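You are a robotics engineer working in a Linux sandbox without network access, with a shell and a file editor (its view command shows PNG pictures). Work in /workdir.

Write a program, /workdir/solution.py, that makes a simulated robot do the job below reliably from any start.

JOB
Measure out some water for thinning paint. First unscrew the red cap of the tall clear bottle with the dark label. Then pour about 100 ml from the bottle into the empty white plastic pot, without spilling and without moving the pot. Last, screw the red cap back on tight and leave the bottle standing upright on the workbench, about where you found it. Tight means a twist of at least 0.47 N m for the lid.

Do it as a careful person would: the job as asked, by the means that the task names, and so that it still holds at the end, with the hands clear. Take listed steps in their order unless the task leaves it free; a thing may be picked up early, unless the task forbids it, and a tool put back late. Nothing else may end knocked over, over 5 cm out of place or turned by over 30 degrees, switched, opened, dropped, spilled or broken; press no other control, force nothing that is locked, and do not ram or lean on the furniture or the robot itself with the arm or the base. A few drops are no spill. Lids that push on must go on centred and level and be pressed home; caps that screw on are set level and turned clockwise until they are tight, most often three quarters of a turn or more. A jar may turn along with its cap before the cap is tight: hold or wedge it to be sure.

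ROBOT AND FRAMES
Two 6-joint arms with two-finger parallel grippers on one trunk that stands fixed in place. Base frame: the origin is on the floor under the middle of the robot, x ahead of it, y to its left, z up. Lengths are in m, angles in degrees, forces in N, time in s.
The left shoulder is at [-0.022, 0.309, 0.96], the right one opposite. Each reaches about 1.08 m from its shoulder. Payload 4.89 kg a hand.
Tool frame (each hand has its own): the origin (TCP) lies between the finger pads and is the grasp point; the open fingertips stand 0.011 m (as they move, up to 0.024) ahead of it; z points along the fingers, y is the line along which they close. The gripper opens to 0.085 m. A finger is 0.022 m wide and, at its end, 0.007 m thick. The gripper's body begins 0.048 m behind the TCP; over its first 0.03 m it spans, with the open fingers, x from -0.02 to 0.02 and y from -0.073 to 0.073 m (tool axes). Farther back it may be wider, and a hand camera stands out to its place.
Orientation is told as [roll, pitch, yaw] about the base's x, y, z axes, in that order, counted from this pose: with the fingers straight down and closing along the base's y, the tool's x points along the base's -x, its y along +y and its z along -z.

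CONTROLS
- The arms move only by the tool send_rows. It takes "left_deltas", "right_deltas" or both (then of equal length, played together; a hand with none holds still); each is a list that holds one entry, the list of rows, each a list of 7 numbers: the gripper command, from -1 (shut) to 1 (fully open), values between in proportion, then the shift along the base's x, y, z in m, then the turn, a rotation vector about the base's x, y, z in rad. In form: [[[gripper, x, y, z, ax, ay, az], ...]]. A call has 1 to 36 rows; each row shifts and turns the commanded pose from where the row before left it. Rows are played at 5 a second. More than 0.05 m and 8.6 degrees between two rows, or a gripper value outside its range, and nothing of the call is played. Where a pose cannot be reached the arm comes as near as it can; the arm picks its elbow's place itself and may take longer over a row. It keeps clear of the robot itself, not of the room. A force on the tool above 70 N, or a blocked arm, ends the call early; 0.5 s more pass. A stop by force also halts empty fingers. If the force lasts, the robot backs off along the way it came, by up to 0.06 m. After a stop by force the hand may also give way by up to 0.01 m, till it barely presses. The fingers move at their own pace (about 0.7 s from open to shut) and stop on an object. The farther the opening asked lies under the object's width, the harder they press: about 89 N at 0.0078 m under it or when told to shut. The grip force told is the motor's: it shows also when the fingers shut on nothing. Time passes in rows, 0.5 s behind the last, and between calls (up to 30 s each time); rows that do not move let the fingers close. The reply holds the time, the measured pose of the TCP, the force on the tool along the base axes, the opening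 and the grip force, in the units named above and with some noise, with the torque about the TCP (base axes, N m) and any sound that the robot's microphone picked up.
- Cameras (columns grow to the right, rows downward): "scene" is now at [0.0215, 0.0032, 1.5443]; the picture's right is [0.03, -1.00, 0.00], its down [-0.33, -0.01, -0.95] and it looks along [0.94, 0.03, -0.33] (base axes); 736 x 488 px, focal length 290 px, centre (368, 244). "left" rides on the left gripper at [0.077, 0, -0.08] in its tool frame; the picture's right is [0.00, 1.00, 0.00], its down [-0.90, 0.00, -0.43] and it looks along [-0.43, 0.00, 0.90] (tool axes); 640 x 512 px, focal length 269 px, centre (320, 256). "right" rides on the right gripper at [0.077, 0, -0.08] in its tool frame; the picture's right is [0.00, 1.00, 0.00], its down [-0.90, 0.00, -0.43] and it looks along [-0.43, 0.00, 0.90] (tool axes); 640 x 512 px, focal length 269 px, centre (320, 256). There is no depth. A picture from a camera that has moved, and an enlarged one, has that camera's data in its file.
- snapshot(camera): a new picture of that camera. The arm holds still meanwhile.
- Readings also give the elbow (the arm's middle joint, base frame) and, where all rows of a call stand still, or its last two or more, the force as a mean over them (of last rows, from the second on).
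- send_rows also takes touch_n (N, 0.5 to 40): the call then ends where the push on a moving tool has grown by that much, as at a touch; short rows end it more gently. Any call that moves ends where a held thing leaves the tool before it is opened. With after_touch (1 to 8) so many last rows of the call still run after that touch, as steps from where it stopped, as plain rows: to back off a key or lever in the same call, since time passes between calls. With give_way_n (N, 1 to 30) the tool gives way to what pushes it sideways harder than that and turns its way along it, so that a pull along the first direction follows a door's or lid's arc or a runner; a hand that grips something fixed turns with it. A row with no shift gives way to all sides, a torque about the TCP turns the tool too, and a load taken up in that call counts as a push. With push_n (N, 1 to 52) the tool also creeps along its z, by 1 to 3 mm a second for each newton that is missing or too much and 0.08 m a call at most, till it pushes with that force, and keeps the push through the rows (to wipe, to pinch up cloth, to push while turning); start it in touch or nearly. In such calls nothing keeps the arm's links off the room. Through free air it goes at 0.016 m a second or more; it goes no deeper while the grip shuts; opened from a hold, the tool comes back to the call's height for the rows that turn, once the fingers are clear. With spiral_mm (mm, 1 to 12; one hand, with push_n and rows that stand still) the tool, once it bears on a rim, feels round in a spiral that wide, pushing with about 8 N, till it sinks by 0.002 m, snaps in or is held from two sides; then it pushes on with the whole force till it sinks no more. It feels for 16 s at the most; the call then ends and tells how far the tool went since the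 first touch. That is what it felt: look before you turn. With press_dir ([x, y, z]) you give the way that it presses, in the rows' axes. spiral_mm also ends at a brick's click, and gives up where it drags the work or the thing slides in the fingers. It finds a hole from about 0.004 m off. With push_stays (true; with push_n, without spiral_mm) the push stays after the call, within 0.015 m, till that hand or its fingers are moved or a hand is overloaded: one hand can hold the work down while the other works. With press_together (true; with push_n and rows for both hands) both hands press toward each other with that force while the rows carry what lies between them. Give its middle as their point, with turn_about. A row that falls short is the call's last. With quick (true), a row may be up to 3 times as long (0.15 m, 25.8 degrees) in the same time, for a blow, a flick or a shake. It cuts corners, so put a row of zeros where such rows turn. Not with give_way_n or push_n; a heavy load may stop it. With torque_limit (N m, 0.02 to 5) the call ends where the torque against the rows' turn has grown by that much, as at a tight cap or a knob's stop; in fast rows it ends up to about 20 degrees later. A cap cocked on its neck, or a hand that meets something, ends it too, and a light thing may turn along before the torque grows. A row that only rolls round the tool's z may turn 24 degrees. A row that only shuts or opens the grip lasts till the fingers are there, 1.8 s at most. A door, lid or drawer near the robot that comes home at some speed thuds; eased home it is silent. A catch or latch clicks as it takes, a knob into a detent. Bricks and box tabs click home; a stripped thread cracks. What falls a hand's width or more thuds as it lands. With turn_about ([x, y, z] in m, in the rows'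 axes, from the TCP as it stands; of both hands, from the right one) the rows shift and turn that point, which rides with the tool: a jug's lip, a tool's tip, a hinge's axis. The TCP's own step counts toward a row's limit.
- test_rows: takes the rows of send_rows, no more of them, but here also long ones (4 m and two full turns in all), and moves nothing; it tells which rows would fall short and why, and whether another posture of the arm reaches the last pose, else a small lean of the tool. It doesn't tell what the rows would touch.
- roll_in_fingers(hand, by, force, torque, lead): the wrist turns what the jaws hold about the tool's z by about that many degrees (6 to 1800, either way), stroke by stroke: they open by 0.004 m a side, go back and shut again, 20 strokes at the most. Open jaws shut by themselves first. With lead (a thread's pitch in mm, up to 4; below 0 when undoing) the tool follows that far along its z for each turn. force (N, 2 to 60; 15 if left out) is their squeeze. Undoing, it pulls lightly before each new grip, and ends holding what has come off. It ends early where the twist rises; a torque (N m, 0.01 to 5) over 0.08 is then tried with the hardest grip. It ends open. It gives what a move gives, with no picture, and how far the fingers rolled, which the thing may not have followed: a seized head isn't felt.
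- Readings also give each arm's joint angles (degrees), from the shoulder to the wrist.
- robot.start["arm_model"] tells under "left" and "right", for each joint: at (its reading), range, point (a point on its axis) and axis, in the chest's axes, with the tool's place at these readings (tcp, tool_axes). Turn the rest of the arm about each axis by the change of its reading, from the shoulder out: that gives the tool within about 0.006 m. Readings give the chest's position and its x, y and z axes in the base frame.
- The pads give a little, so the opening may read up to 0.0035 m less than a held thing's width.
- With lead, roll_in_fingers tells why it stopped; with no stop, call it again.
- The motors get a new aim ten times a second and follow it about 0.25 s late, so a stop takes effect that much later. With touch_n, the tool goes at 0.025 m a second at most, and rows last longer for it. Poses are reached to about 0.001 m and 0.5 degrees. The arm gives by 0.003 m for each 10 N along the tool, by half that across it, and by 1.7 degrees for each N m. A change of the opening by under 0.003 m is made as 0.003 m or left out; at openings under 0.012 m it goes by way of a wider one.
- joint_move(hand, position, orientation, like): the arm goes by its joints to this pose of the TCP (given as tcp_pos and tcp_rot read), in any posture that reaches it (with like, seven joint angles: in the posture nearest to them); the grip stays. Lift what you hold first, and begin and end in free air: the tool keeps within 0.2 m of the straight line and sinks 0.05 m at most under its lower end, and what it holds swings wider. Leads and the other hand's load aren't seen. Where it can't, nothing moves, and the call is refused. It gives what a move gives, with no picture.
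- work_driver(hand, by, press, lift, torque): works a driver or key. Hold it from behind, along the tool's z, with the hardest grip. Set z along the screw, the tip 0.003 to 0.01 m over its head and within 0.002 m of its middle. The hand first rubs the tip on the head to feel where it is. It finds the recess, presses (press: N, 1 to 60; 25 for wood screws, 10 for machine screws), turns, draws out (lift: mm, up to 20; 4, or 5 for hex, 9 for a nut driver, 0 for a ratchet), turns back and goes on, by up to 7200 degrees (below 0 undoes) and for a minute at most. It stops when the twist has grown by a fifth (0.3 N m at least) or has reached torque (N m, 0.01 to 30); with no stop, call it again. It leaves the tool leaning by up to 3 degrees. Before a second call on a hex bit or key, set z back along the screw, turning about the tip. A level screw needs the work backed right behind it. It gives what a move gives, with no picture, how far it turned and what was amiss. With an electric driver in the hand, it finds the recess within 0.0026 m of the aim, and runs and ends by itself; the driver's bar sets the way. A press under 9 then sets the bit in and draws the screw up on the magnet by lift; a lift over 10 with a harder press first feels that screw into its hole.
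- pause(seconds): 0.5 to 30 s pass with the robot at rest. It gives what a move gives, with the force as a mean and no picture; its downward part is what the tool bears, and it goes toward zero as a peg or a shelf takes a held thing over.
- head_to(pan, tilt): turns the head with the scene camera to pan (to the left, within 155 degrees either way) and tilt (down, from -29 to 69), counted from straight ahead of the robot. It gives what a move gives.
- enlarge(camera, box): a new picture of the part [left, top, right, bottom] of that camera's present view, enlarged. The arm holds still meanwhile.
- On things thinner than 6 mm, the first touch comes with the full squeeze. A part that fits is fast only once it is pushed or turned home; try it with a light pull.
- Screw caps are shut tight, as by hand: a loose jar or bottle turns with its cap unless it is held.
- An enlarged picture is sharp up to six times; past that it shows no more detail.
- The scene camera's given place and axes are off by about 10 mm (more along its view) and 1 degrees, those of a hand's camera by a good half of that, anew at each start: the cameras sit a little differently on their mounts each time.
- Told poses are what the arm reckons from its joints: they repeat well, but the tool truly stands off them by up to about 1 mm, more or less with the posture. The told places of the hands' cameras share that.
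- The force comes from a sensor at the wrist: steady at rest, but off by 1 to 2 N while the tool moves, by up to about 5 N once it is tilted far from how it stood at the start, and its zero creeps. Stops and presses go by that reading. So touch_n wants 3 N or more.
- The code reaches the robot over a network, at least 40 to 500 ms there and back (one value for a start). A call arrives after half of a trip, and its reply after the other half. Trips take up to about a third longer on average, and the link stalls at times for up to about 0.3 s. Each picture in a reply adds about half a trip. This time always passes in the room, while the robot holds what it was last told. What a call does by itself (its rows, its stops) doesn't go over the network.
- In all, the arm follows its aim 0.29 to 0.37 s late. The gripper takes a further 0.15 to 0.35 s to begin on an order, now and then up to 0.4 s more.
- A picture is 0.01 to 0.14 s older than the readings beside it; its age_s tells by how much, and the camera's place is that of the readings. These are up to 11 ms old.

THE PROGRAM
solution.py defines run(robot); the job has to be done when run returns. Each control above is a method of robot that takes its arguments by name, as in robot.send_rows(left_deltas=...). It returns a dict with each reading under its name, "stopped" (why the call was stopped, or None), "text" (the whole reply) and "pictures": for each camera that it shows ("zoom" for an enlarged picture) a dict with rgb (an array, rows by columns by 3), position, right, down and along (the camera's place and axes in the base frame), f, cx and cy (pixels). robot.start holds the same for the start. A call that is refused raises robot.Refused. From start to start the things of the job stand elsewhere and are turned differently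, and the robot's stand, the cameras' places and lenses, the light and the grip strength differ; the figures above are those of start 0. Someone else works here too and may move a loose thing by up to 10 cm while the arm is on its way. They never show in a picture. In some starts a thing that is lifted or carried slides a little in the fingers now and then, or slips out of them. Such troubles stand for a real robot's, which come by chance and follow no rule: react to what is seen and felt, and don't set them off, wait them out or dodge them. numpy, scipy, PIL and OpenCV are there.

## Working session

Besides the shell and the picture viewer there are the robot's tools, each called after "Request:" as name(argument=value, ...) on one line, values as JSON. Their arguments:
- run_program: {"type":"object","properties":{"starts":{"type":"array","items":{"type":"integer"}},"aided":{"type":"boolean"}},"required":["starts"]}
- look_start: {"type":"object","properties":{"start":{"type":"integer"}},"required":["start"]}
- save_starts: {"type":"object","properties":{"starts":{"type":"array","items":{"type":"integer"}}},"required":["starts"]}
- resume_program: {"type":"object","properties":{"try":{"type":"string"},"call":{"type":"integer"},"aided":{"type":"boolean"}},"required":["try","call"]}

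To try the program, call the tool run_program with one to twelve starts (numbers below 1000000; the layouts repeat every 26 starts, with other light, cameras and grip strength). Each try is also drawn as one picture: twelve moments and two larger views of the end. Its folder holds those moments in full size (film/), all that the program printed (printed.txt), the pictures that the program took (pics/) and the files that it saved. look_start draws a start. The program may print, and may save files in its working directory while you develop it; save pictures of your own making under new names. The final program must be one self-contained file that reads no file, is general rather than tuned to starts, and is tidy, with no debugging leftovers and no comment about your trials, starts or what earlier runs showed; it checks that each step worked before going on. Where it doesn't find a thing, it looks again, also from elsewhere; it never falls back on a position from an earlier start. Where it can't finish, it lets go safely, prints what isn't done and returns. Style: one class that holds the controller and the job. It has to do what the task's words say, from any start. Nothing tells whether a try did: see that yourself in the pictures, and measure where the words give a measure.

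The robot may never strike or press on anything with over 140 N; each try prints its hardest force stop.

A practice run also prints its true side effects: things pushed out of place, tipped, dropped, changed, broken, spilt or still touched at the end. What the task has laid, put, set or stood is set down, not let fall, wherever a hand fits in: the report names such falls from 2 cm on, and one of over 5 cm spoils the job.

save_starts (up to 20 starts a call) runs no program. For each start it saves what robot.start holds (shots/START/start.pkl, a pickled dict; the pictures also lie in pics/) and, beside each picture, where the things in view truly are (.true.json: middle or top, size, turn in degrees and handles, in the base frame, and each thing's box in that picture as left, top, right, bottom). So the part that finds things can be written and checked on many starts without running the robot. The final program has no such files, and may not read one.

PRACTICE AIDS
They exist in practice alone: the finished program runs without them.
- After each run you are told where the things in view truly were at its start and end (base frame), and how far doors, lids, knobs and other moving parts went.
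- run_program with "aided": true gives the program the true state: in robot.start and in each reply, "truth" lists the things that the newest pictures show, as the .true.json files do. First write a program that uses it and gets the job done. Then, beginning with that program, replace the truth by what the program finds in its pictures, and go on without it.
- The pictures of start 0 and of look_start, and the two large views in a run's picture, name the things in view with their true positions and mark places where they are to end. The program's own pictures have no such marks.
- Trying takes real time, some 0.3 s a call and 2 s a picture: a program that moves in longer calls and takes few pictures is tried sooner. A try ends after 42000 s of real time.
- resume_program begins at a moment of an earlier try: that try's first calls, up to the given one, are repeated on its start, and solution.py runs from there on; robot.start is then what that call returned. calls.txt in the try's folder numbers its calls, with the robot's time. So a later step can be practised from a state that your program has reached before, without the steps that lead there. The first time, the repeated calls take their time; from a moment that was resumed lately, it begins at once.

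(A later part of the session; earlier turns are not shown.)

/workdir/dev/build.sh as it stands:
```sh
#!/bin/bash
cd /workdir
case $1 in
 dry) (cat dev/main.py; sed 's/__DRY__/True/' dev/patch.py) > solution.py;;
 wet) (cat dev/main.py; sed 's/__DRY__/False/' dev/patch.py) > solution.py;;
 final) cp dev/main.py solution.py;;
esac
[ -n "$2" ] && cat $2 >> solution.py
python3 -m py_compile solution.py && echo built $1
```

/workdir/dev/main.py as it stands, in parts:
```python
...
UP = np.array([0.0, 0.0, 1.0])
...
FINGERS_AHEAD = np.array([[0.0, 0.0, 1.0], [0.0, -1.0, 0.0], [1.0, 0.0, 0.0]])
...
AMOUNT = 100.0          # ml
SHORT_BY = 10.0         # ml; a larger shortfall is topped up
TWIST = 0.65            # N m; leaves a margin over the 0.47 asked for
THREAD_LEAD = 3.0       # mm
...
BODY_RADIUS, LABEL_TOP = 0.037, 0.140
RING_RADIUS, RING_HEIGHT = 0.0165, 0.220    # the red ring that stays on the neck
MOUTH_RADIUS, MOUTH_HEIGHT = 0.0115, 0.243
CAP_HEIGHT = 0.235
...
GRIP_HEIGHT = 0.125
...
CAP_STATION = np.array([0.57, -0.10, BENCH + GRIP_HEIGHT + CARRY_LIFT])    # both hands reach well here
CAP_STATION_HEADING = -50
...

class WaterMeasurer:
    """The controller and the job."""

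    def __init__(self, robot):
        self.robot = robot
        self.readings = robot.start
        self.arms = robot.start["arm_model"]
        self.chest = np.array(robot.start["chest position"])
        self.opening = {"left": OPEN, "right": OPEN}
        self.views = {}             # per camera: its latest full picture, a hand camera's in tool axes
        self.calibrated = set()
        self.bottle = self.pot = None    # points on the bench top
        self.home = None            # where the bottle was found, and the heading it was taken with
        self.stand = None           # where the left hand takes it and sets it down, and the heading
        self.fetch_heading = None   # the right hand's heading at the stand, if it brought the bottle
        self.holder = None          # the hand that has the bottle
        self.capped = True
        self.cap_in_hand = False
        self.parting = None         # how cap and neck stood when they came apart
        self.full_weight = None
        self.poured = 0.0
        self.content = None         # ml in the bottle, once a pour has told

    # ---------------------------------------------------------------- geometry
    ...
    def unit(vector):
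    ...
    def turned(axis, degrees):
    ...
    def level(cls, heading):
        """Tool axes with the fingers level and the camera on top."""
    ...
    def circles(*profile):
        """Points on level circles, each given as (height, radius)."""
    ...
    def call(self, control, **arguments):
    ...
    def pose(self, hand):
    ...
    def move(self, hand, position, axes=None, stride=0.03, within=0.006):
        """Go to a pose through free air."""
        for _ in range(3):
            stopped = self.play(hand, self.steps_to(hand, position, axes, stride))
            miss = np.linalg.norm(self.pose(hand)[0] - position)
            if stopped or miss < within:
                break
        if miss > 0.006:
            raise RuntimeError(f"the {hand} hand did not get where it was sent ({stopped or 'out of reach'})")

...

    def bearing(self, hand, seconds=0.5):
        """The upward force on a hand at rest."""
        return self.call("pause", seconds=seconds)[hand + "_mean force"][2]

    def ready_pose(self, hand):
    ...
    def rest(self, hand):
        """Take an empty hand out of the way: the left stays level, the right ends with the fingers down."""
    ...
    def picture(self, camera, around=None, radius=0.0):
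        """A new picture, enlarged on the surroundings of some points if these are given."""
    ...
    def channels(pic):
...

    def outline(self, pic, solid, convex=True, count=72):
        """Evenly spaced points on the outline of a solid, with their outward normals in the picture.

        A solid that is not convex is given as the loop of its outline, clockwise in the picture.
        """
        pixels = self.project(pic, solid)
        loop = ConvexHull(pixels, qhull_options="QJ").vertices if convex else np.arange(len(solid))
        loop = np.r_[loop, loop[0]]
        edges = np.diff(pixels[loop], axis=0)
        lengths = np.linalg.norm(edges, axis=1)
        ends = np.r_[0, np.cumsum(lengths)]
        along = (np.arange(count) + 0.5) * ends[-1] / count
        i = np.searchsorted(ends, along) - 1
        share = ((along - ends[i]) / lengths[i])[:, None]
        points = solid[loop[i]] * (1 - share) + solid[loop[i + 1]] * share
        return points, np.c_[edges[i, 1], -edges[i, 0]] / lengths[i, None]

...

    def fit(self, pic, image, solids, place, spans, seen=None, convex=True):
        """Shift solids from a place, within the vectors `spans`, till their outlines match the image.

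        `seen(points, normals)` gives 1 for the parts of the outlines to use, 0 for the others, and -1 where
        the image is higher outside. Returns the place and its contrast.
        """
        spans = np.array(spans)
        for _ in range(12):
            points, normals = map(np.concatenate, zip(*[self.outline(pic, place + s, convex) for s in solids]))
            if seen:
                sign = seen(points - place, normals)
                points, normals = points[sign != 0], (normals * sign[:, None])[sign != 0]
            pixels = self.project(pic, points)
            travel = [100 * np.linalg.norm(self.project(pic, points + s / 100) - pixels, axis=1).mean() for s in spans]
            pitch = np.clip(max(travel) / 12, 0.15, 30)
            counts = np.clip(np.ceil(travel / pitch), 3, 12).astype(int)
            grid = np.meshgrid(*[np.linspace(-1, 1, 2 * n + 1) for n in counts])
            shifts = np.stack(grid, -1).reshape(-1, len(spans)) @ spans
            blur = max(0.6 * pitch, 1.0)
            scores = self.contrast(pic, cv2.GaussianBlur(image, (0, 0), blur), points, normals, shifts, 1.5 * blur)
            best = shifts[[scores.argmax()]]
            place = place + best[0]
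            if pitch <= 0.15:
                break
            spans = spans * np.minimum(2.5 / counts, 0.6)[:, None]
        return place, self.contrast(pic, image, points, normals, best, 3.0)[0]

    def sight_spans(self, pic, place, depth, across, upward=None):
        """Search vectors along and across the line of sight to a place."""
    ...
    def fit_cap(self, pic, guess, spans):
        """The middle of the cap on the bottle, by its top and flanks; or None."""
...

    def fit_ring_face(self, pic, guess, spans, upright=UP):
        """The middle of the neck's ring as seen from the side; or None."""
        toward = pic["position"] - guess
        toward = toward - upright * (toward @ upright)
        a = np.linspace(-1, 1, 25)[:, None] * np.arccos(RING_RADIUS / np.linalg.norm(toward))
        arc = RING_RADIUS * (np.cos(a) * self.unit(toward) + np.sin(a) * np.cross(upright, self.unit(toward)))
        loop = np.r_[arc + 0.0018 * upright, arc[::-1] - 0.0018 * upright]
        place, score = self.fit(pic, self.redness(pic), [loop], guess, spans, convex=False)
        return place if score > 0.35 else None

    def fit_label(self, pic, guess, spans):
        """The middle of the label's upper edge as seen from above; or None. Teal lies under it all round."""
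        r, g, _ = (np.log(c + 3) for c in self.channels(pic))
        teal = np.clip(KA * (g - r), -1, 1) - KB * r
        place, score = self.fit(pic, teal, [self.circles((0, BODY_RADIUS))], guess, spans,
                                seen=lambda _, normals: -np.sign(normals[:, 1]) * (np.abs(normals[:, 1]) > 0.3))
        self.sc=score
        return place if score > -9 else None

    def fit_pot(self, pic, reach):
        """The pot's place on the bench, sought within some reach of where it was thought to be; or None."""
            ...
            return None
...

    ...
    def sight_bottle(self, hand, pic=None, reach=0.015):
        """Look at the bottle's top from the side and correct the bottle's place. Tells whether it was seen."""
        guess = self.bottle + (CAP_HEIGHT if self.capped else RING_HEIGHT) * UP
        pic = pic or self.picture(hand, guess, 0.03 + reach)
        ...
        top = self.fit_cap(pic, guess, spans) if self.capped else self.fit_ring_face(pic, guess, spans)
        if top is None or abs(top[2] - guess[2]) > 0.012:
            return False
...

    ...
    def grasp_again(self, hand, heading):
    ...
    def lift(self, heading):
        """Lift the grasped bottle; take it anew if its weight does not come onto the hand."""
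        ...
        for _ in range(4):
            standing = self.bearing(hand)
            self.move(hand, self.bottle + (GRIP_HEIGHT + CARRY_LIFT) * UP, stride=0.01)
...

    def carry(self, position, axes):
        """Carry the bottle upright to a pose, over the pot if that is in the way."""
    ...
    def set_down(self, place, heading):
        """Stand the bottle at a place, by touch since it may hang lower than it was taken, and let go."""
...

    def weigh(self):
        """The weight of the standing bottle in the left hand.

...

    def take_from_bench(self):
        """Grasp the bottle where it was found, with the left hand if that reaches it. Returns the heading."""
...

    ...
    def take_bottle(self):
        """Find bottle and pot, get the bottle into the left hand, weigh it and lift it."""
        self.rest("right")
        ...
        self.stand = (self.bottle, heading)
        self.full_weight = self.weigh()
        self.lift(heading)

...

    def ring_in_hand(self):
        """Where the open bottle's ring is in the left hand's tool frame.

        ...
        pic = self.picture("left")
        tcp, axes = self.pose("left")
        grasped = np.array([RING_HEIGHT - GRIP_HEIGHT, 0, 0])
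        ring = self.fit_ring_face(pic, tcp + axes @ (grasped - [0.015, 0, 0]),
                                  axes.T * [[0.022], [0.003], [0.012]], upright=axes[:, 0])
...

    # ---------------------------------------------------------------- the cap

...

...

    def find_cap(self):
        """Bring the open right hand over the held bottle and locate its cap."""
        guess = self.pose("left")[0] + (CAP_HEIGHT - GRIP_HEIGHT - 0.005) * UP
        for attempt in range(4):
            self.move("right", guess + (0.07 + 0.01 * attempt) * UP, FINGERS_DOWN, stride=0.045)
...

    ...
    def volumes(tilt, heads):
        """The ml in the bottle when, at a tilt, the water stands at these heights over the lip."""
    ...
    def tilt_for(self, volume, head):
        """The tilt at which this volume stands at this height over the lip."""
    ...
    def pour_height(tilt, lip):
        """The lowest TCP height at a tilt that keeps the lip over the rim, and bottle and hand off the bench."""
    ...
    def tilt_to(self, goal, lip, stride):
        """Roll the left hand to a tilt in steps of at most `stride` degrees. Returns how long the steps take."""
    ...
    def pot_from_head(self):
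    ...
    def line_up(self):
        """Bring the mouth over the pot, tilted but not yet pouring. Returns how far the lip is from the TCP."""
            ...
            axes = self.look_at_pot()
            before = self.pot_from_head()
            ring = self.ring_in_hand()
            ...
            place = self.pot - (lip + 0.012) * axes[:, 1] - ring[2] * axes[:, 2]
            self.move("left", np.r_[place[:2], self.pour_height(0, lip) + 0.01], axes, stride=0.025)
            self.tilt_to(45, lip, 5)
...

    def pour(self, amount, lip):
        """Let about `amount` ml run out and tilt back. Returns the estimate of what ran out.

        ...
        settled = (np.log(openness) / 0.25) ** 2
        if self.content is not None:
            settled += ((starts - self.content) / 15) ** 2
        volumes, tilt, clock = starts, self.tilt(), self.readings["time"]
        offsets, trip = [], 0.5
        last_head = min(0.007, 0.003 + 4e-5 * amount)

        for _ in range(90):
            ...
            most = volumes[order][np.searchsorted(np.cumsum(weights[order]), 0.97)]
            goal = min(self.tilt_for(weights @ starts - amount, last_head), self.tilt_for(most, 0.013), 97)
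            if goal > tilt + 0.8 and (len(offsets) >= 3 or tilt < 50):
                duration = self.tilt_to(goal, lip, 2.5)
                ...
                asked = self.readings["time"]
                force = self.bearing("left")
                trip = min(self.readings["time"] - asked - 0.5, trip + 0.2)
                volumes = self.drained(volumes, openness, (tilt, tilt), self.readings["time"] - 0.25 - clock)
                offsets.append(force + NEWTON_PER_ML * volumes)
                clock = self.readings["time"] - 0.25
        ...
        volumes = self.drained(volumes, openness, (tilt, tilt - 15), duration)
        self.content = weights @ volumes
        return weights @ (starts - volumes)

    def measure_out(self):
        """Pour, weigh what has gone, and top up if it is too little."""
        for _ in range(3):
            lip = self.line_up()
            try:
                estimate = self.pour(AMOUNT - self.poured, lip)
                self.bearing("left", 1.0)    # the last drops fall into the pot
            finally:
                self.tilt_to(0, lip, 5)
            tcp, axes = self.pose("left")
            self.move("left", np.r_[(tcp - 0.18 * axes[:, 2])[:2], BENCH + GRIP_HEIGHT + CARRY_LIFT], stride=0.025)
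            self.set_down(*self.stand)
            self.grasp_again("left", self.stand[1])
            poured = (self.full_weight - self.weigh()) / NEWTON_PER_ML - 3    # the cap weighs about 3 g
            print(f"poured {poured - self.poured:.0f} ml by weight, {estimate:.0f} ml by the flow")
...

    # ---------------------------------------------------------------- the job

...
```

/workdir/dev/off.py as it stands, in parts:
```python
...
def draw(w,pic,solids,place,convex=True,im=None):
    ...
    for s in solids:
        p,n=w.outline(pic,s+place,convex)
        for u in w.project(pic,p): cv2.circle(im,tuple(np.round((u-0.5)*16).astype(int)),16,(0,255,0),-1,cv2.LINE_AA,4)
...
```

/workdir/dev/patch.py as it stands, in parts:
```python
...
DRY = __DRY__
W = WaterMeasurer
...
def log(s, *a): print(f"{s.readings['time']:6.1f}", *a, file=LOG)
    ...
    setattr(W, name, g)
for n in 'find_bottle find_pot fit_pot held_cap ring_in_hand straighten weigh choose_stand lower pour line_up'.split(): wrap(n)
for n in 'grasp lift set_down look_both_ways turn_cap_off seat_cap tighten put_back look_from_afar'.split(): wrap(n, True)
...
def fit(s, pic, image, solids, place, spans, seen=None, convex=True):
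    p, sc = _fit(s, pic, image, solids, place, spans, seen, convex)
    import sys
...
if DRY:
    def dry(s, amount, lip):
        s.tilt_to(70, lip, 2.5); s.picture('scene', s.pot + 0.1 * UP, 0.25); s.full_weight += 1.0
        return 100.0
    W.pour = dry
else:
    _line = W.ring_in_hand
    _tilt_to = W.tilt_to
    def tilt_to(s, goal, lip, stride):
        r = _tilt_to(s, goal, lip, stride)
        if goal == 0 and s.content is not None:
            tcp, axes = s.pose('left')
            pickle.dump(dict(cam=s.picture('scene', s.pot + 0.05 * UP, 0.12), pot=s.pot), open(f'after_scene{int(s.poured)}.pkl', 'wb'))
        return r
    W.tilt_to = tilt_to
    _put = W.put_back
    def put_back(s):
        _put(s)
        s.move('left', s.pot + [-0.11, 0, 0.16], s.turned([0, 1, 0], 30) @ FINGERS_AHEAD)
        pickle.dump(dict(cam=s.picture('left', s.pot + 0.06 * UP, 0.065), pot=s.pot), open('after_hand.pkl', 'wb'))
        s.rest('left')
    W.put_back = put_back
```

```bash
cd /workdir; python3 - <<'EOF'
import re
s=open('dev/main.py').read()
def rep(a,b):
    global s
    assert s.count(a)==1,(s.count(a),a)
    s=s.replace(a,b)
def cut(start,end,new=''):
    global s
    i=s.index(start); j=s.index(end,i); s=s[:i]+new+s[j:]
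cut('    def fit_ring_face','    def fit_label')
cut('    def fit_label','    def fit_pot','''    def fit_label(self, pic, guess, spans):
        """The middle of the label's upper edge as seen from above; or None. Dark teal lies under it all round."""
        r, g, _ = (np.log(c + 3) for c in self.channels(pic))
        place, score = self.fit(pic, np.clip(3 * (g - r), -1, 1) - r, [self.circles((0, BODY_RADIUS))], guess, spans,
                                seen=lambda _, normals: -np.sign(normals[:, 1]) * (np.abs(normals[:, 1]) > 0.3))
        return place if score > 0.42 else None

''')
rep('''    def outline(self, pic, solid, convex=True, count=72):
        """Evenly spaced points on the outline of a solid, with their outward normals in the picture.

        A solid that is not convex is given as the loop of its outline, clockwise in the picture.
        """
''','''    def outline(self, pic, solid, count=72):
        """Evenly spaced points on the outline of a convex solid, with their outward normals in the picture."""
''')
rep('.vertices if convex else np.arange(len(solid))','.vertices')
rep('seen=None, convex=True):','seen=None):')
rep('place + s, convex)','place + s)')
cut('        guess = self.bottle + (CAP_HEIGHT if self.capped','        if top is None or abs','''        guess = self.bottle + (CAP_HEIGHT if self.capped else LABEL_TOP) * UP
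        if self.capped:
            pic = pic or self.picture(hand, guess, 0.03 + reach)
            top = self.fit_cap(pic, guess, self.sight_spans(pic, guess, 0.015 + reach, reach, 0.012))
        else:
            top = self.fit_label(pic or self.picture(hand), guess, (0.01 + reach) * np.eye(3)[:2])
''')
rep('''"""Look at the bottle's top from the side and correct''','''"""Look at the cap, or the label if that is off, and correct''')
cut('    def weigh(self)','    def take_from_bench')
rep('        self.full_weight = self.weigh()\n','')
rep('        self.full_weight = None\n','')
rep('into the left hand, weigh it and lift it','into the left hand and lift it')
cut('    def ring_in_hand','    # ---------------------------------------------------------------- the cap','''    def held_label(self):
        """Where the middle of the label's upper edge is in the left hand's tool frame."""
        for _ in range(2):
            tcp, axes = self.pose("left")
            label = self.fit_label(self.picture("left"), tcp, axes.T * [[0.027], [0.003], [0.018]])
            if label is not None:
                return axes.T @ (label - tcp) * [1, 0, 1]
            self.move("left", tcp + 0.01 * UP, self.turned(UP, 10) @ axes)
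        raise RuntimeError("the bottle is not seen in the fingers")

    def mend_grip(self):
        """Stand the bottle down and take it anew if it has slid far in the left hand. Tells whether it had."""
        sag, _, ahead = self.held_label() - [LABEL_TOP - GRIP_HEIGHT, 0, 0]
        if sag > -0.015 and abs(ahead) < 0.009:
            return False
        self.set_down(*self.stand)
        self.grasp_again("left", self.stand[1])
        self.lift(self.stand[1])
        return True

''')
cut('        tcp, axes = self.pose("left")\n        lean =','    def find_cap','''        label = self.held_label()
        tcp, axes = self.pose("left")
        upward = top - tcp - axes @ label
        lean = np.degrees(np.arctan2(upward @ self.unit(axes[:, 2] * [1, 1, 0]), upward[2]))
        if abs(lean) < 3:
            return False
        self.move("left", tcp, self.turned(axes[:, 1], 0.8 * lean) @ axes)
        return True

''')
rep('''        tcp, axes = self.pose("left")
        guess = tcp + axes @ self.ring_in_hand()
''','''        label = self.held_label()
        tcp, axes = self.pose("left")
        guess = tcp + axes @ label + (RING_HEIGHT - LABEL_TOP) * UP
''')
rep('''        guess = self.pose("left")[0] + (CAP_HEIGHT - GRIP_HEIGHT - 0.005) * UP
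''','''        label = self.held_label()
        tcp, axes = self.pose("left")
        guess = tcp + axes @ label + (CAP_HEIGHT - LABEL_TOP) * UP
''')
rep('''        for _ in range(3):
            self.carry(CAP_STATION, self.level(CAP_STATION_HEADING))
            if not any''','''        for _ in range(3):
            self.mend_grip()
            self.carry(CAP_STATION, self.level(CAP_STATION_HEADING))
            if not any''')
cut('            before = self.pot_from_head()','            self.move("left", np.r_[place[:2], self.pour_height(0','''            if self.mend_grip():
                continue
            before = self.pot_from_head()
            label = self.held_label()
            lip = label[0] + MOUTH_HEIGHT - LABEL_TOP
            place = self.pot - (lip + 0.012) * axes[:, 1] - label[2] * axes[:, 2]
''')
rep('''    def bearing(self, hand, seconds=0.5):
        """The upward force on a hand at rest."""
        return self.call("pause", seconds=seconds)[hand + "_mean force"][2]
''','''    def force(self, hand, seconds=0.5):
        """The mean force on a hand at rest."""
        return np.array(self.call("pause", seconds=seconds)[hand + "_mean force"])
''')
s=s.replace('self.bearing(hand)','self.force(hand)[2]')
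rep('''                force = self.bearing("left")
''','''                before, force = force, self.force("left")
                if np.linalg.norm((force - before)[:2]) > 0.13:    # the arm has stirred, and the zero with it
                    settled, offsets = misfit, []
''')
rep('offsets.append(force + NEWTON','offsets.append(force[2] + NEWTON')
rep('offsets, trip = [], 0.5','offsets, force, trip = [], np.zeros(3), 0.5')
cut('    def measure_out','    # ---------------------------------------------------------------- the job','''    def measure_out(self):
        """Line up, pour, and draw the upright bottle back from the pot."""
        lip = self.line_up()
        try:
            self.poured = self.pour(AMOUNT, lip)
            self.force("left", 1.0)    # the last drops fall into the pot
        finally:
            self.tilt_to(0, lip, 5)
            tcp, axes = self.pose("left")
            self.move("left", np.r_[(tcp - 0.18 * axes[:, 2])[:2], tcp[2] + 0.02], stride=0.025)
        if abs(self.poured - AMOUNT) > 15:
            raise RuntimeError(f"the pot got {self.poured:.0f} ml")

''')
rep('''        if self.content is not None:
            settled += ((starts - self.content) / 15) ** 2
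''','')
rep('        self.content = weights @ volumes\n','')
rep('        self.content = None         # ml in the bottle, once a pour has told\n','')
rep('SHORT_BY = 10.0         # ml; a larger shortfall is topped up\n','')
open('dev/main.py','w').write(s)

p=open('dev/patch.py').read()
p=p.replace("held_cap ring_in_hand straighten weigh choose_stand lower pour line_up'","held_cap held_label mend_grip straighten choose_stand lower pour line_up'")
p=p.replace("seen=None, convex=True):","seen=None):").replace("spans, seen, convex)","spans, seen)")
i=p.index('if DRY:')
p=p[:i]+'''if DRY:
    def dry(s, amount, lip):
        s.tilt_to(70, lip, 2.5); s.picture('scene', s.pot + 0.1 * UP, 0.25)
        return 100.0
    W.pour = dry
else:
    def level_pic(s, name):
        label = s.held_label(); tcp, axes = s.pose('left')
        pickle.dump(dict(cam=s.picture('left', tcp + axes @ label - 0.015 * UP, 0.055), label=tcp + axes @ label, truth=s.readings.get('truth')), open(name, 'wb'))
    _look = W.look_at_pot
    def look_at_pot(s):
        r = _look(s); level_pic(s, 'level0.pkl'); return r
    W.look_at_pot = look_at_pot
    _mo = W.measure_out
    def measure_out(s):
        _mo(s); level_pic(s, 'level1.pkl')
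    W.measure_out = measure_out
    _put = W.put_back
    def put_back(s):
        _put(s)
        s.move('left', s.pot + [-0.09, 0, 0.19], s.turned([0, 1, 0], 35) @ FINGERS_AHEAD)
        pickle.dump(dict(cam=s.picture('left', s.pot + 0.06 * UP, 0.065), pot=s.pot, truth=s.readings.get('truth')), open('after_hand.pkl', 'wb'))
        s.rest('left')
    W.put_back = put_back
'''
open('dev/patch.py','w').write(p)
EOF
sed -i 's/w.outline(pic,s+place,convex)/w.outline(pic,s+place)/' dev/off.py
grep -n "bearing\|ring_in_hand\|weigh(" dev/main.py; python3 -m pyflakes dev/main.py 2>&1 | head; grep -n "lift\|grasp (" runs/008_start0/log.txt | head -5 | cut -c1-150
```

```text
python3.13: No module named pyflakes
10:  22.4 grasp (right,-5) -> True B[938, -408, 1032]t0y-141 P[867, 143, 953]t0y-51 L[939, -408, 1146]t0y-141
12:  27.0 lift (-5) -> None B[938, -407, 1071]t0y-141 P[867, 143, 953]t0y-51 L[939, -408, 1185]t0y-141
23:  58.7 grasp (left,-25) -> True B[885, -145, 1032]t0y-127 P[867, 143, 953]t0y-51 L[885, -146, 1146]t0y-127
25:  74.4 lift (-25) -> None B[886, -145, 1069]t0y-128 P[867, 143, 953]t0y-51 L[886, -146, 1183]t0y-128
65: 194.7 grasp (left,-25) -> True B[889, -147, 1032]t0y-130 P[867, 143, 953]t0y-51 L[519, -320, 1239]t0y20
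```

```bash
cd /workdir; cat > dev/toy.py <<'EOF'
import sys,numpy as np,pickle,time as _t
sys.path.insert(0,'/workdir/dev')
import main
from main import *
class Toy(WaterMeasurer):
    def __init__(s,V,lat,sig,k=1.0,ex=1.9,dt=0.0,vs=1.0,seed=0,verbose=False):
        s.V=s.V0=V; s.lat=lat; s.sig=sig; s.k=k; s.ex=ex; s.dt=dt; s.vs=vs; s.rng=np.random.default_rng(seed); s.t=0; s.plan=[(-1,45.),(0,45.)]
        s.readings={'time':0}; s.off=np.zeros(3); s.creep=0; s.flowtime=0; s.qmax=0; s.verbose=verbose; s.moves=0; s.lag=s.rng.uniform(.29,.37)
        main.time.sleep=s.adv
    def tl(s): return np.interp(s.t-s.lag,*zip(*s.plan))
    def adv(s,T):
        n=max(int(T/0.04),1); hs=np.linspace(0,.03,31); W=[]; last=None
        for i in range(n):
            s.t+=T/n
            if s.tl()!=last: last=s.tl(); tab=WaterMeasurer.volumes(last+s.dt,hs)*s.vs
            h=1000*np.interp(s.V,tab,hs); q=s.k*0.2*7**1.9*(h/7)**s.ex; s.V-=q*T/n; W.append(s.V); s.flowtime+=(q>0.3)*T/n; s.qmax=max(s.qmax,q)
        s.creep+=s.rng.normal()*0.012*np.sqrt(T); return np.mean(W)
    def trip(s): s.adv(s.lat/2*(1+s.rng.exponential(.3))+(s.rng.random()<.03)*.3)
    def tilt(s): return s.plan[-1][1]
    def tilt_to(s,goal,lip,stride):
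        s.trip(); n=int(np.ceil(abs(goal-s.tilt())/stride+1e-6)); s.plan+=[(s.t,s.tilt()),(s.t+.2*n,goal)]; s.adv(.2*n+.5); s.off=s.rng.normal(size=3)*s.sig
        s.readings={'time':s.t}; s.trip(); s.moves+=1
        if s.verbose: print(f'{s.t:.1f} tilt {goal:.1f} out {s.V0-s.V:.1f}')
        return .2*n
    def force(s,hand,seconds=.5):
        s.trip(); v=s.adv(seconds); s.readings={'time':s.t}; s.trip()
        return s.off+s.rng.normal(size=3)*.02+[0,0,s.creep-v*.00981]
if __name__=='__main__':
    for kw in({},dict(k=.7),dict(k=1.5),dict(vs=.87),dict(ex=1.5),dict(ex=2.5)):
        R=[]
        for i,(V,lat) in enumerate([(V,l) for V in(450,560,630,700) for l in(.05,.25,.5)]):
            t=Toy(V*kw.get('vs',1),lat,.3,seed=i,**kw); e=t.pour(100,.118); t.adv(1); R.append((t.V0-t.V,e,t.flowtime,t.qmax,t.moves,t.t))
        R=np.array(R); print(kw,'true',R[:,0].round(0),'est',R[:,1].mean().round(1),'flow s',R[:,2].mean().round(1),'qmax',R[:,3].max().round(0),'moves',R[:,4].mean().round(1),'T',R[:,5].mean().round(0))
EOF
time python3 dev/toy.py
```

```text
{} true [126. 102.  88.  83. 108. 104. 125.  84.  89.  98.  94. 103.] est 100.0 flow s 10.7 qmax 21.0 moves 4.7 T 19.0
{'k': 0.7} true [128. 116.  94. 100. 110.  99. 102.  78.  77. 107.  91. 102.] est 99.2 flow s 11.8 qmax 21.0 moves 4.8 T 20.0
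{'k': 1.5} true [102. 105. 106.  81.  97. 107. 125. 100.  91. 101.  94. 104.] est 100.1 flow s 10.1 qmax 27.0 moves 4.2 T 18.0
{'vs': 0.87} true [149. 112.  86.  93. 109. 101. 122.  79.  86.  98.  89. 101.] est 99.3 flow s 11.5 qmax 21.0 moves 4.9 T 19.0
{'ex': 1.5} true [128. 114.  88.  98. 110.  99. 122.  79.  86.  98.  92. 100.] est 99.3 flow s 11.1 qmax 19.0 moves 4.8 T 19.0
{'ex': 2.5} true [126. 104. 104.  84. 101. 108. 124.  87.  94. 100.  96. 107.] est 99.9 flow s 10.4 qmax 32.0 moves 4.6 T 19.0
real	0m7.470s
user	0m7.475s
sys	0m0.048s
```

```bash
cd /workdir; python3 - <<'EOF'
s=open('dev/main.py').read()
def rep(a,b):
    global s
    assert s.count(a)==1,(s.count(a),a)
    s=s.replace(a,b)
rep("        last_head = min(0.007, 0.003 + 4e-5 * amount)\n","")
rep("last_head), self.tilt_for(most, 0.013), 97)","PP['last']), self.tilt_for(most, PP['most']), 97)")
rep("            if goal > tilt + 0.8 and (len(offsets) >= 3 or tilt < 50):",
    "            flow = (out[1] - out[0]) / (trip + 0.5)\n            if goal > tilt + 0.8 and flow < PP['stay'] and (len(offsets) >= PP['n'] or tilt < 50):")
rep("class WaterMeasurer:","PP=dict(last=0.007,most=0.013,stay=3,n=4)\nclass WaterMeasurer:")
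open('dev/main.py','w').write(s)
EOF
cat > /tmp/p1.py <<'EOF'
import sys; sys.path.insert(0,'/workdir/dev')
from toy import *
from multiprocessing import Pool
def job(pp):
    main.PP.update(pp); R=[]; rng=np.random.default_rng(1)
    for i in range(60):
        t=Toy(rng.uniform(480,720),rng.uniform(.04,.5),.3,seed=i,k=np.exp(rng.normal()*.2)); e=t.pour(100,.118); t.adv(1); R.append((t.V0-t.V,e,t.flowtime,t.qmax,t.moves,t.t))
    R=np.array(R); return f"{pp} mean {R[:,0].mean():.1f} sd {R[:,0].std():.1f} range {R[:,0].min():.0f}-{R[:,0].max():.0f} flow s {R[:,2].mean():.1f} qmax {R[:,3].max():.0f} moves {R[:,4].mean():.1f}"
P=[dict(last=l,most=m,stay=s,n=n) for l,m,s,n in[(.007,.013,3,4),(.007,.013,2,4),(.007,.013,5,4),(.005,.013,3,4),(.009,.013,3,4),(.007,.016,3,4),(.007,.013,3,7),(.007,.010,3,4),(.006,.016,2,3),(.007,.013,5,7)]]
with Pool(4) as p: print('\n'.join(p.map(job,P)))
EOF
nproc; OMP_NUM_THREADS=1 python3 /tmp/p1.py
```

```text
2
{'last': 0.007, 'most': 0.013, 'stay': 3, 'n': 4} mean 99.7 sd 8.0 range 85-124 flow s 14.1 qmax 31 moves 3.6
{'last': 0.007, 'most': 0.013, 'stay': 2, 'n': 4} mean 99.6 sd 7.8 range 81-118 flow s 15.8 qmax 31 moves 3.6
{'last': 0.007, 'most': 0.013, 'stay': 5, 'n': 4} mean 100.7 sd 8.9 range 84-124 flow s 12.6 qmax 31 moves 4.0
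{'last': 0.005, 'most': 0.013, 'stay': 3, 'n': 4} mean 99.7 sd 7.6 range 84-119 flow s 15.3 qmax 31 moves 3.6
{'last': 0.009, 'most': 0.013, 'stay': 3, 'n': 4} mean 100.2 sd 8.3 range 85-124 flow s 13.9 qmax 31 moves 3.6
{'last': 0.007, 'most': 0.016, 'stay': 3, 'n': 4} mean 100.9 sd 7.8 range 81-124 flow s 11.0 qmax 39 moves 3.1
{'last': 0.007, 'most': 0.013, 'stay': 3, 'n': 7} mean 100.3 sd 6.6 range 85-123 flow s 14.3 qmax 34 moves 3.6
{'last': 0.007, 'most': 0.01, 'stay': 3, 'n': 4} mean 99.0 sd 8.6 range 79-120 flow s 18.1 qmax 16 moves 5.0
{'last': 0.006, 'most': 0.016, 'stay': 2, 'n': 3} mean 100.9 sd 8.6 range 80-126 flow s 12.5 qmax 36 moves 3.0
{'last': 0.007, 'most': 0.013, 'stay': 5, 'n': 7} mean 100.6 sd 5.7 range 86-116 flow s 13.4 qmax 34 moves 3.6
```

```bash
cd /workdir; sed -i "s/^PP=dict.*/PP=dict(last=0.007,most=0.013,stay=5,n=7)/" dev/main.py; dev/build.sh wet
```

```text
built wet
```

Request:
run_program(starts=[5,12,2,3,13,6], aided=true)

```text
start 5: the program ran to its end; ended at 205 s after 126 calls; force stops 0; side effects: spirit/cap is still touched; picture: runs/011_start5/film.png
truly, at the start (base frame, m): deionised water bottle middle [0.886, -0.14, 1.031], turned -23.0 degrees; mixing pot middle [0.884, 0.211, 0.953], turned 157.0 degrees
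truly, at the end (base frame, m): deionised water bottle middle [0.889, -0.139, 1.031], turned -10.0 degrees; mixing pot middle [0.884, 0.211, 0.953], turned 157.0 degrees; lid middle [0.578, -0.109, 1.224], turned 122.0 degrees
truly, parts that move: fixings drawer slides from 0 (shut) to 340 (open) mm: 0 at the start, 0 to 0 on the way, 0 at the end; driver trigger slides from 0 (shut) to 8 (open) mm: -0 at the start, -0 to -0 on the way, -0 at the end; driver chuck turns from 0 (shut) to 360 (open) degrees: -0 at the start, -0 to -0 on the way, -0 at the end; abrasives drawer slides from 0 (shut) to 340 (open) mm: 0 at the start, 0 to 0 on the way, 0 at the end
not done: screwing the cap on: the cap could not be set on the neck
not done: the bottle is left open
not done: laying the cap down: it found no way there; nothing moved

start 12: the program ran to its end; ended at 285 s after 149 calls; force stops 0; side effects: none; picture: runs/011_start12/film.png
truly, at the start (base frame, m): deionised water bottle middle [1.04, -0.262, 1.031], turned 109.0 degrees; mixing pot middle [0.896, 0.164, 0.953], turned 73.0 degrees
truly, at the end (base frame, m): deionised water bottle middle [1.041, -0.261, 1.031], turned 101.0 degrees; mixing pot middle [0.896, 0.164, 0.953], turned 73.0 degrees
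truly, parts that move: driver trigger slides from 0 (shut) to 8 (open) mm: -0 at the start, -0 to -0 on the way, -0 at the end; fixings drawer slides from 0 (shut) to 340 (open) mm: 0 at the start, 0 to 0 on the way, 0 at the end; driver chuck turns from 0 (shut) to 360 (open) degrees: -0 at the start, -0 to -0 on the way, -0 at the end; tools drawer slides from 0 (shut) to 340 (open) mm: 0 at the start, 0 to 0 on the way, 0 at the end; abrasives drawer slides from 0 (shut) to 340 (open) mm: 0 at the start, 0 to 0 on the way, 0 at the end
done: 94 ml poured, cap tight, bottle back in its place

start 2: the program ran to its end; ended at 261 s after 141 calls; force stops 0; side effects: none; picture: runs/011_start2/film.png
truly, at the start (base frame, m): deionised water bottle middle [0.83, -0.25, 1.031], turned -90.0 degrees; mixing pot middle [0.85, 0.1, 0.953], turned -90.0 degrees
truly, at the end (base frame, m): deionised water bottle middle [0.833, -0.249, 1.031], turned -85.0 degrees; mixing pot middle [0.85, 0.1, 0.953], turned -90.0 degrees
truly, parts that move: fixings drawer slides from 0 (shut) to 340 (open) mm: 0 at the start, 0 to 0 on the way, 0 at the end; driver trigger slides from 0 (shut) to 8 (open) mm: -0 at the start, -0 to -0 on the way, -0 at the end; driver chuck turns from 0 (shut) to 360 (open) degrees: -0 at the start, -0 to -0 on the way, -0 at the end; sander switch slides from 0 (shut) to 14 (open) mm: -0 at the start, -0 to -0 on the way, -0 at the end; abrasives drawer slides from 0 (shut) to 340 (open) mm: 0 at the start, 0 to 0 on the way, 0 at the end
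done: 96 ml poured, cap tight, bottle back in its place

start 3: the program ran to its end; ended at 344 s after 154 calls; force stops 0; side effects: none; picture: runs/011_start3/film.png
truly, at the start (base frame, m): deionised water bottle middle [0.862, -0.536, 1.031], turned 4.0 degrees; mixing pot middle [0.844, 0.033, 0.953], turned -20.0 degrees
truly, at the end (base frame, m): deionised water bottle middle [0.865, -0.534, 1.031], turned 0.0 degrees; mixing pot middle [0.844, 0.033, 0.953], turned -20.0 degrees
truly, parts that move: tools drawer slides from 0 (shut) to 340 (open) mm: 0 at the start, 0 to 0 on the way, 0 at the end; driver chuck turns from 0 (shut) to 360 (open) degrees: -0 at the start, -0 to -0 on the way, -0 at the end; driver trigger slides from 0 (shut) to 8 (open) mm: -0 at the start, -0 to -0 on the way, -0 at the end; fixings drawer slides from 0 (shut) to 340 (open) mm: 0 at the start, 0 to 0 on the way, 0 at the end; sander switch slides from 0 (shut) to 14 (open) mm: -0 at the start, -0 to -0 on the way, -0 at the end; abrasives drawer slides from 0 (shut) to 340 (open) mm: 0 at the start, 0 to 0 on the way, 0 at the end
done: 96 ml poured, cap tight, bottle back in its place

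start 13: the program ran to its end; ended at 269 s after 137 calls; force stops 0; side effects: none; picture: runs/011_start13/film.png
truly, at the start (base frame, m): deionised water bottle middle [0.788, -0.359, 1.031], turned -109.0 degrees; mixing pot middle [0.753, 0.169, 0.953], turned 6.0 degrees
truly, at the end (base frame, m): deionised water bottle middle [0.789, -0.359, 1.031], turned -112.0 degrees; mixing pot middle [0.753, 0.169, 0.953], turned 6.0 degrees
truly, parts that move: driver trigger slides from 0 (shut) to 8 (open) mm: -0 at the start, -0 to -0 on the way, -0 at the end; tools drawer slides from 0 (shut) to 340 (open) mm: 0 at the start, 0 to 0 on the way, 0 at the end; driver chuck turns from 0 (shut) to 360 (open) degrees: -0 at the start, -0 to -0 on the way, -0 at the end; fixings drawer slides from 0 (shut) to 340 (open) mm: 0 at the start, 0 to 0 on the way, 0 at the end; abrasives drawer slides from 0 (shut) to 340 (open) mm: 0 at the start, 0 to 0 on the way, 0 at the end
done: 96 ml poured, cap tight, bottle back in its place

start 6: the program ran to its end; ended at 53 s after 26 calls; force stops 0; side effects: none; picture: runs/011_start6/film.png
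truly, at the start (base frame, m): deionised water bottle middle [0.915, -0.397, 1.031], turned -91.0 degrees; mixing pot middle [0.975, 0.06, 0.953], turned -123.0 degrees
truly, at the end (base frame, m): deionised water bottle middle [0.917, -0.397, 1.031], turned -91.0 degrees; mixing pot middle [0.975, 0.06, 0.953], turned -123.0 degrees; fixings drawer middle [1.078, -0.09, 0.77], slid to 0.0 (shut 0.0, open 0.34); battery pack middle [1.151, -0.22, 0.936], turned -90.0 degrees; battery pack middle [1.305, 0.092, 1.017], turned 8.0 degrees
truly, parts that move: driver trigger slides from 0 (shut) to 8 (open) mm: -0 at the start, -0 to -0 on the way, -0 at the end; driver chuck turns from 0 (shut) to 360 (open) degrees: -0 at the start, -0 to -0 on the way, -0 at the end; tools drawer slides from 0 (shut) to 340 (open) mm: 0 at the start, 0 to 0 on the way, 0 at the end; fixings drawer slides from 0 (shut) to 340 (open) mm: 0 at the start, 0 to 0 on the way, 0 at the end
not done: taking the bottle: there is no free place that both hands reach
not done: measuring out the water
not done: standing the bottle back: the left hand did not get where it was sent (out of reach)
```

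```bash
cd /workdir; sed -n '/line_up/,$p' runs/011_start5/log.txt | grep -v "   pour " | sed 's/ P\[[^]]*\]t[0-9]*y[-0-9]*//' | cut -c1-150 | head -24; echo; cut -c1-160 runs/011_start6/log.txt | tail -8
```

```text
  97.8 line_up () -> 0.117 
 116.1 pour (100.000,0.117) -> 96.409 
 123.8    fit fit_label [ 702.8  340.7 1106.7] moved [-5.9 -0.7 10.2] 0.71
 123.8 held_label () -> [10.2  0.  -5.9] 
 123.8    fit fit_label [ 702.9  341.  1106.6] moved [-5.8 -0.4 10.1] 0.72
 123.8 held_label () -> [10.1  0.  -5.8] 
 123.8 mend_grip () -> False 
 129.3    fit fit_label [ 578.4 -109.5 1070.1] moved [  9.  -10.5  -4.5] 0.5
 129.3 held_label () -> [-4.5 -0.  13.8] 
 133.2    fit fit_cap [ 584.2 -109.3 1211.2] moved [ 5.9 -0.5 -6. ] 0.68
 133.2 held_cap (pic) -> [-5.9  0.2 18.1] 
 133.2    fit locate_ring [ 602.5 -118.5 1128.8] moved [ 24.3  -8.9 -21.3] 0.32
 136.3    fit fit_cap [ 572.3 -108.5 1211.1] moved [-5.5  0.4 -6.1] 0.74
 136.3 held_cap (pic) -> [-5.4  0.3 18.2] 
 136.3    fit locate_ring [ 576.4  -98.9 1177.6] moved [-1.9 10.7 27.4] 0.11
 136.3 look_both_ways (f,180) -> None B[567, -96, 1060]t3y-35 L[579, -109, 1217]t0y-57
 136.3    fit fit_cap [ 573.1 -108.4 1211.7] moved [-4.8  0.5 -5.5] 0.72
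 136.3 held_cap () -> [-4.7  0.1 17.6] 
 139.8 seat_cap () -> False B[567, -96, 1060]t3y-35 L[578, -109, 1217]t0y123
 139.8    fit fit_label [ 578.5 -109.5 1070.3] moved [  9.  -10.2  -4.5] 0.51
 139.8 held_label () -> [-4.6 -0.  13.6] 
 142.3    fit fit_cap [ 584.6 -109.9 1210.6] moved [ 5.7 -0.6 -6. ] 0.69
 142.3 held_cap (pic) -> [-5.7  0.  18.1] 
 142.3    fit locate_ring [ 594.2 -118.6 1148. ] moved [16.  -8.8 -2.2] 0.26

  12.5 look_from_afar (right,-5) -> True B[915, -397, 1031]t0y-91 P[975, 60, 953]t0y-123 L[915, -397, 1145]t0y-91
  15.2    fit fit_cap [ 915.9 -398.  1144. ] moved [-0.   1.5 -1. ] 0.81
  20.8 grasp (right,-5) -> True B[915, -398, 1032]t0y-91 P[975, 60, 953]t0y-123 L[916, -398, 1146]t0y-91
  35.9     send_rows ['stopped in row 19 (right hand): the force on the tool changed by as much as was asked; the'] R [ 917.1 -397.7 1035.6] L [ 580.1  400.  11
  35.9 lower (right,0.043) -> True 
  40.1 set_down ([ 915.9 -398.   910. ],-5) -> None B[917, -397, 1031]t0y-91 P[975, 60, 953]t0y-123 L[917, -397, 1145]t0y-91
  40.1    fit fit_cap [ 917.9 -398.4 1144.4] moved [ 2.  -0.4 -0.6] 0.81
  45.9 put_back () -> None B[917, -397, 1031]t0y-91 P[975, 60, 953]t0y-123
```

```bash
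cd /workdir; ls runs/011_start5/pics | tail -22 | grep left.png | tr '\n' ' '; f=$(ls runs/011_start5/pics/*_left.png | tail -3 | head -1); python3 dev/mont.py 4 400 'runs/011_start5/level?.pkl' $f 'runs/011_start12/level?.pkl' 'runs/011_start12/after_hand.pkl' 'runs/011_start13/level?.pkl' 'runs/011_start13/after_hand.pkl' 'runs/011_start2/level?.pkl' 'runs/011_start2/after_hand.pkl'
```

```text
112_left.png 121_left.png 143_left.png 
```

View /tmp/m.png

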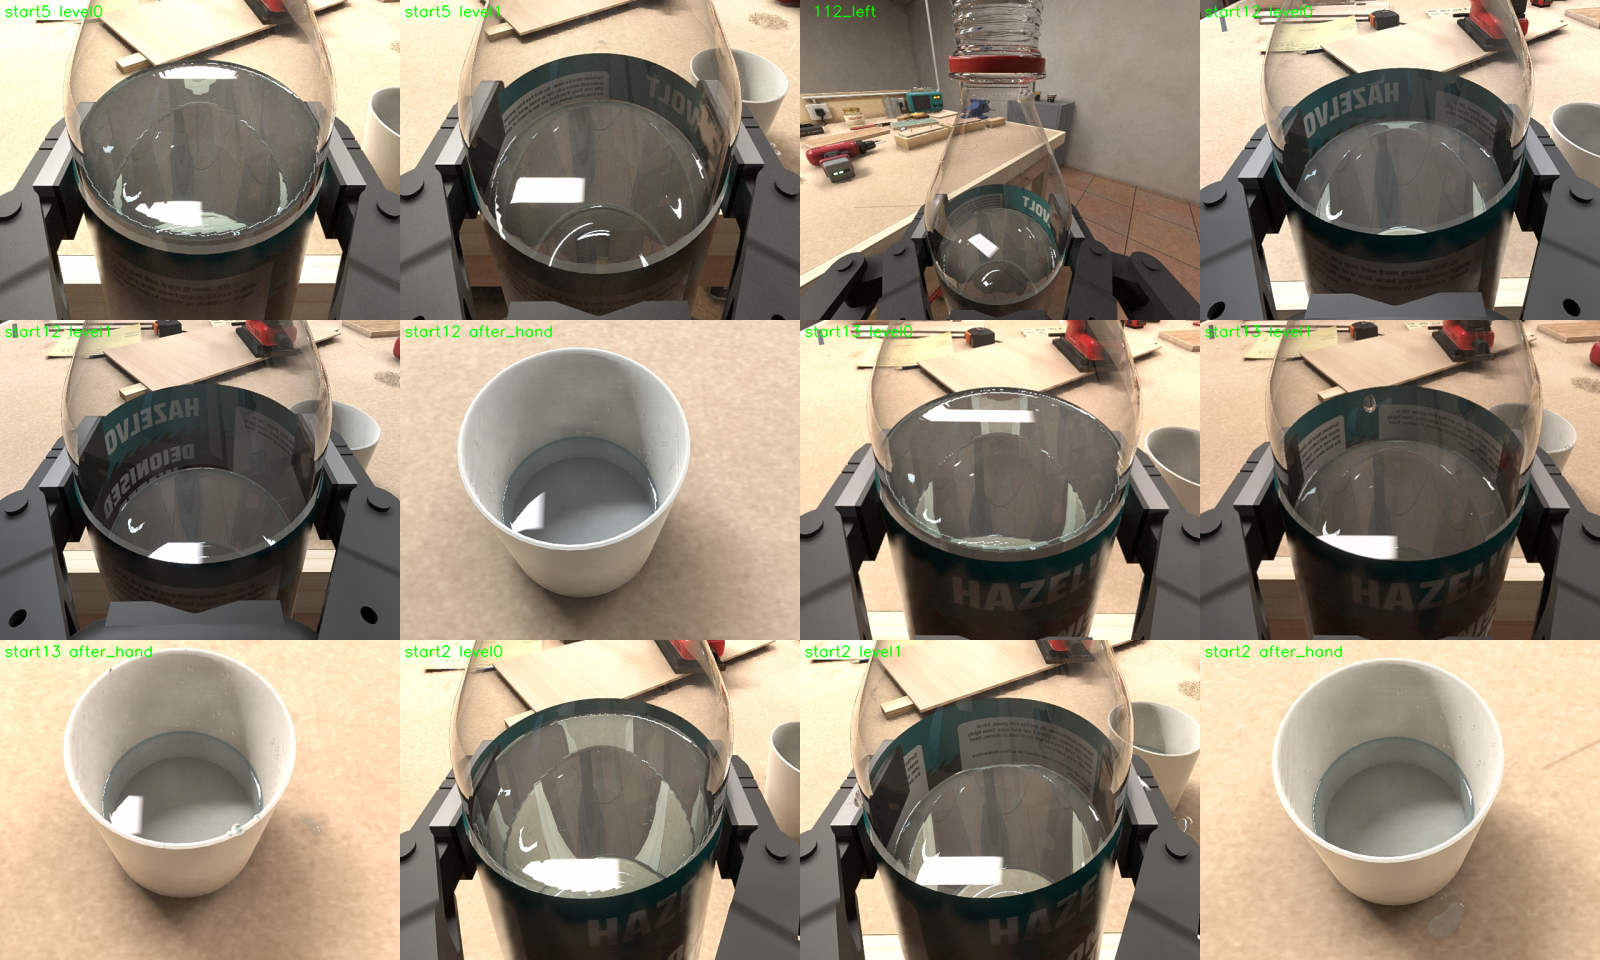

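```bash
cd /workdir; for s in 2 13 12; do echo == $s; grep -E "   pour |line_up|fit_pot \(" runs/011_start$s/log.txt | awk '{ if($3=="pause") print $1,$4,$5,$6,$7; else if ($2=="pour") print $1,"move",$4,$(NF-2),$(NF-1),$NF; else print }' | tr '\n' ';' | sed 's/[][,]//g'; echo; done; ls runs/011_start2/film
```

```text
== 2
  12.7 fit_pot (pic0.050) -> 844.6 100.3 910.  ;  45.0 fit_pot (pic0.050) -> 848.3  99.9 910.  ; 121.5 fit_pot (pic0.050) -> 850.6 102.3 910.  ; 121.5 fit_pot (pic0.070) -> 877.9 121.4 910.  ; 127.3 fit_pot (pic0.070) -> 877.5 121.3 910.  ; 127.3 line_up () -> 0.118 ;131.0 move 78.9 0.8529 0.232 1.0023;132.1 78.9 2.11 1.66 -6.25;133.1 78.9 2.15 1.65 -6.27;134.2 78.9 2.15 1.66 -6.23;135.3 78.9 2.09 1.63 -6.2;136.3 78.9 2.12 1.65 -6.22;137.4 78.9 2.09 1.67 -6.21;138.5 78.9 2.14 1.65 -6.22;139.7 move 83.3 0.8519 0.2322 1.0109;140.8 83.3 2.9 2.26 -6.58;141.8 83.3 2.89 2.25 -6.43;142.9 83.3 2.92 2.25 -6.32;144.0 83.3 2.95 2.2 -6.29;145.0 83.3 2.93 2.19 -6.22;146.1 83.3 2.94 2.17 -6.16;147.2 83.3 2.93 2.13 -6.16;148.1 move 85.7 0.8521 0.2312 1.0153;149.2 85.7 2.54 1.85 -6.02;151.2 move 70.8 0.8525 0.2313 1.0126;152.8 70.9 2.33 1.71 -5.24; 225.6 fit_pot (pic0.050) -> 840.1  96.5 910.  ;
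== 13
  12.0 fit_pot (pic0.050) -> None ;  45.7 fit_pot (pic0.050) -> 758.5 167.7 910.  ; 125.5 fit_pot (pic0.050) -> 754.5 169.5 910.  ; 125.5 fit_pot (pic0.070) -> 742.9 197.5 910.  ; 131.4 fit_pot (pic0.070) -> 742.8 197.5 910.  ; 131.4 line_up () -> 0.119 ;135.1 move 78.8 0.7543 0.3001 1.0021;136.2 78.8 -0.4 -1.57 -5.97;137.3 78.8 -0.34 -1.58 -5.96;138.4 78.8 -0.35 -1.59 -5.99;139.5 78.8 -0.35 -1.6 -6.01;140.6 78.8 -0.36 -1.61 -5.98;141.7 78.8 -0.38 -1.61 -6.0;142.8 78.8 -0.34 -1.63 -5.98;144.1 move 84.4 0.7544 0.3005 1.0124;145.2 84.4 -0.88 -1.39 -5.85;146.3 84.4 -0.87 -1.4 -5.57;147.4 84.4 -0.89 -1.44 -5.39;149.4 move 69.4 0.7537 0.3007 1.016;151.0 69.4 -0.18 -0.79 -5.52; 234.8 fit_pot (pic0.050) -> 742.  159.6 910.  ;
== 12
  13.5 fit_pot (pic0.050) -> None ;  47.3 fit_pot (pic0.050) -> 894.  162.2 910.  ; 125.8 fit_pot (pic0.050) -> 900.9 163.  910.  ; 125.8 fit_pot (pic0.070) -> 908.5 169.8 910.  ; 132.4 fit_pot (pic0.070) -> 908.2 169.9 910.  ; 132.4 line_up () -> 0.117 ;136.2 move 78.6 0.902 0.292 1.0022;137.4 78.6 1.12 -3.53 -6.29;138.6 78.6 1.14 -3.57 -6.28;139.7 78.6 1.11 -3.58 -6.26;140.9 78.6 1.17 -3.57 -6.24;142.1 78.6 1.15 -3.55 -6.3;143.3 78.6 1.16 -3.54 -6.33;144.4 78.6 1.16 -3.56 -6.32;145.8 move 84.8 0.9026 0.292 1.0133;146.9 84.7 1.03 -3.51 -6.36;148.1 84.7 1.02 -3.53 -6.26;149.2 84.7 0.99 -3.5 -6.19;150.5 84.8 0.99 -3.52 -6.11;151.7 84.8 0.94 -3.52 -6.08;152.8 84.8 0.92 -3.54 -6.03;154.0 84.8 0.87 -3.57 -6.0;155.1 move 87.3 0.9027 0.2922 1.0186;156.3 87.2 1.48 -3.65 -5.89;157.7 87.3 1.45 -3.68 -5.71;159.2 move 72.0 0.9021 0.2919 1.0099;160.9 72.1 1.49 -3.58 -5.62; 248.4 fit_pot (pic0.050) -> 891.7 154.5 910.  ;
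00_0s.png
01_13s.png
02_24s.png
03_45s.png
04_57s.png
05_108s.png
06_121s.png
07_146s.png
08_165s.png
09_208s.png
10_233s.png
11_261s.png
```

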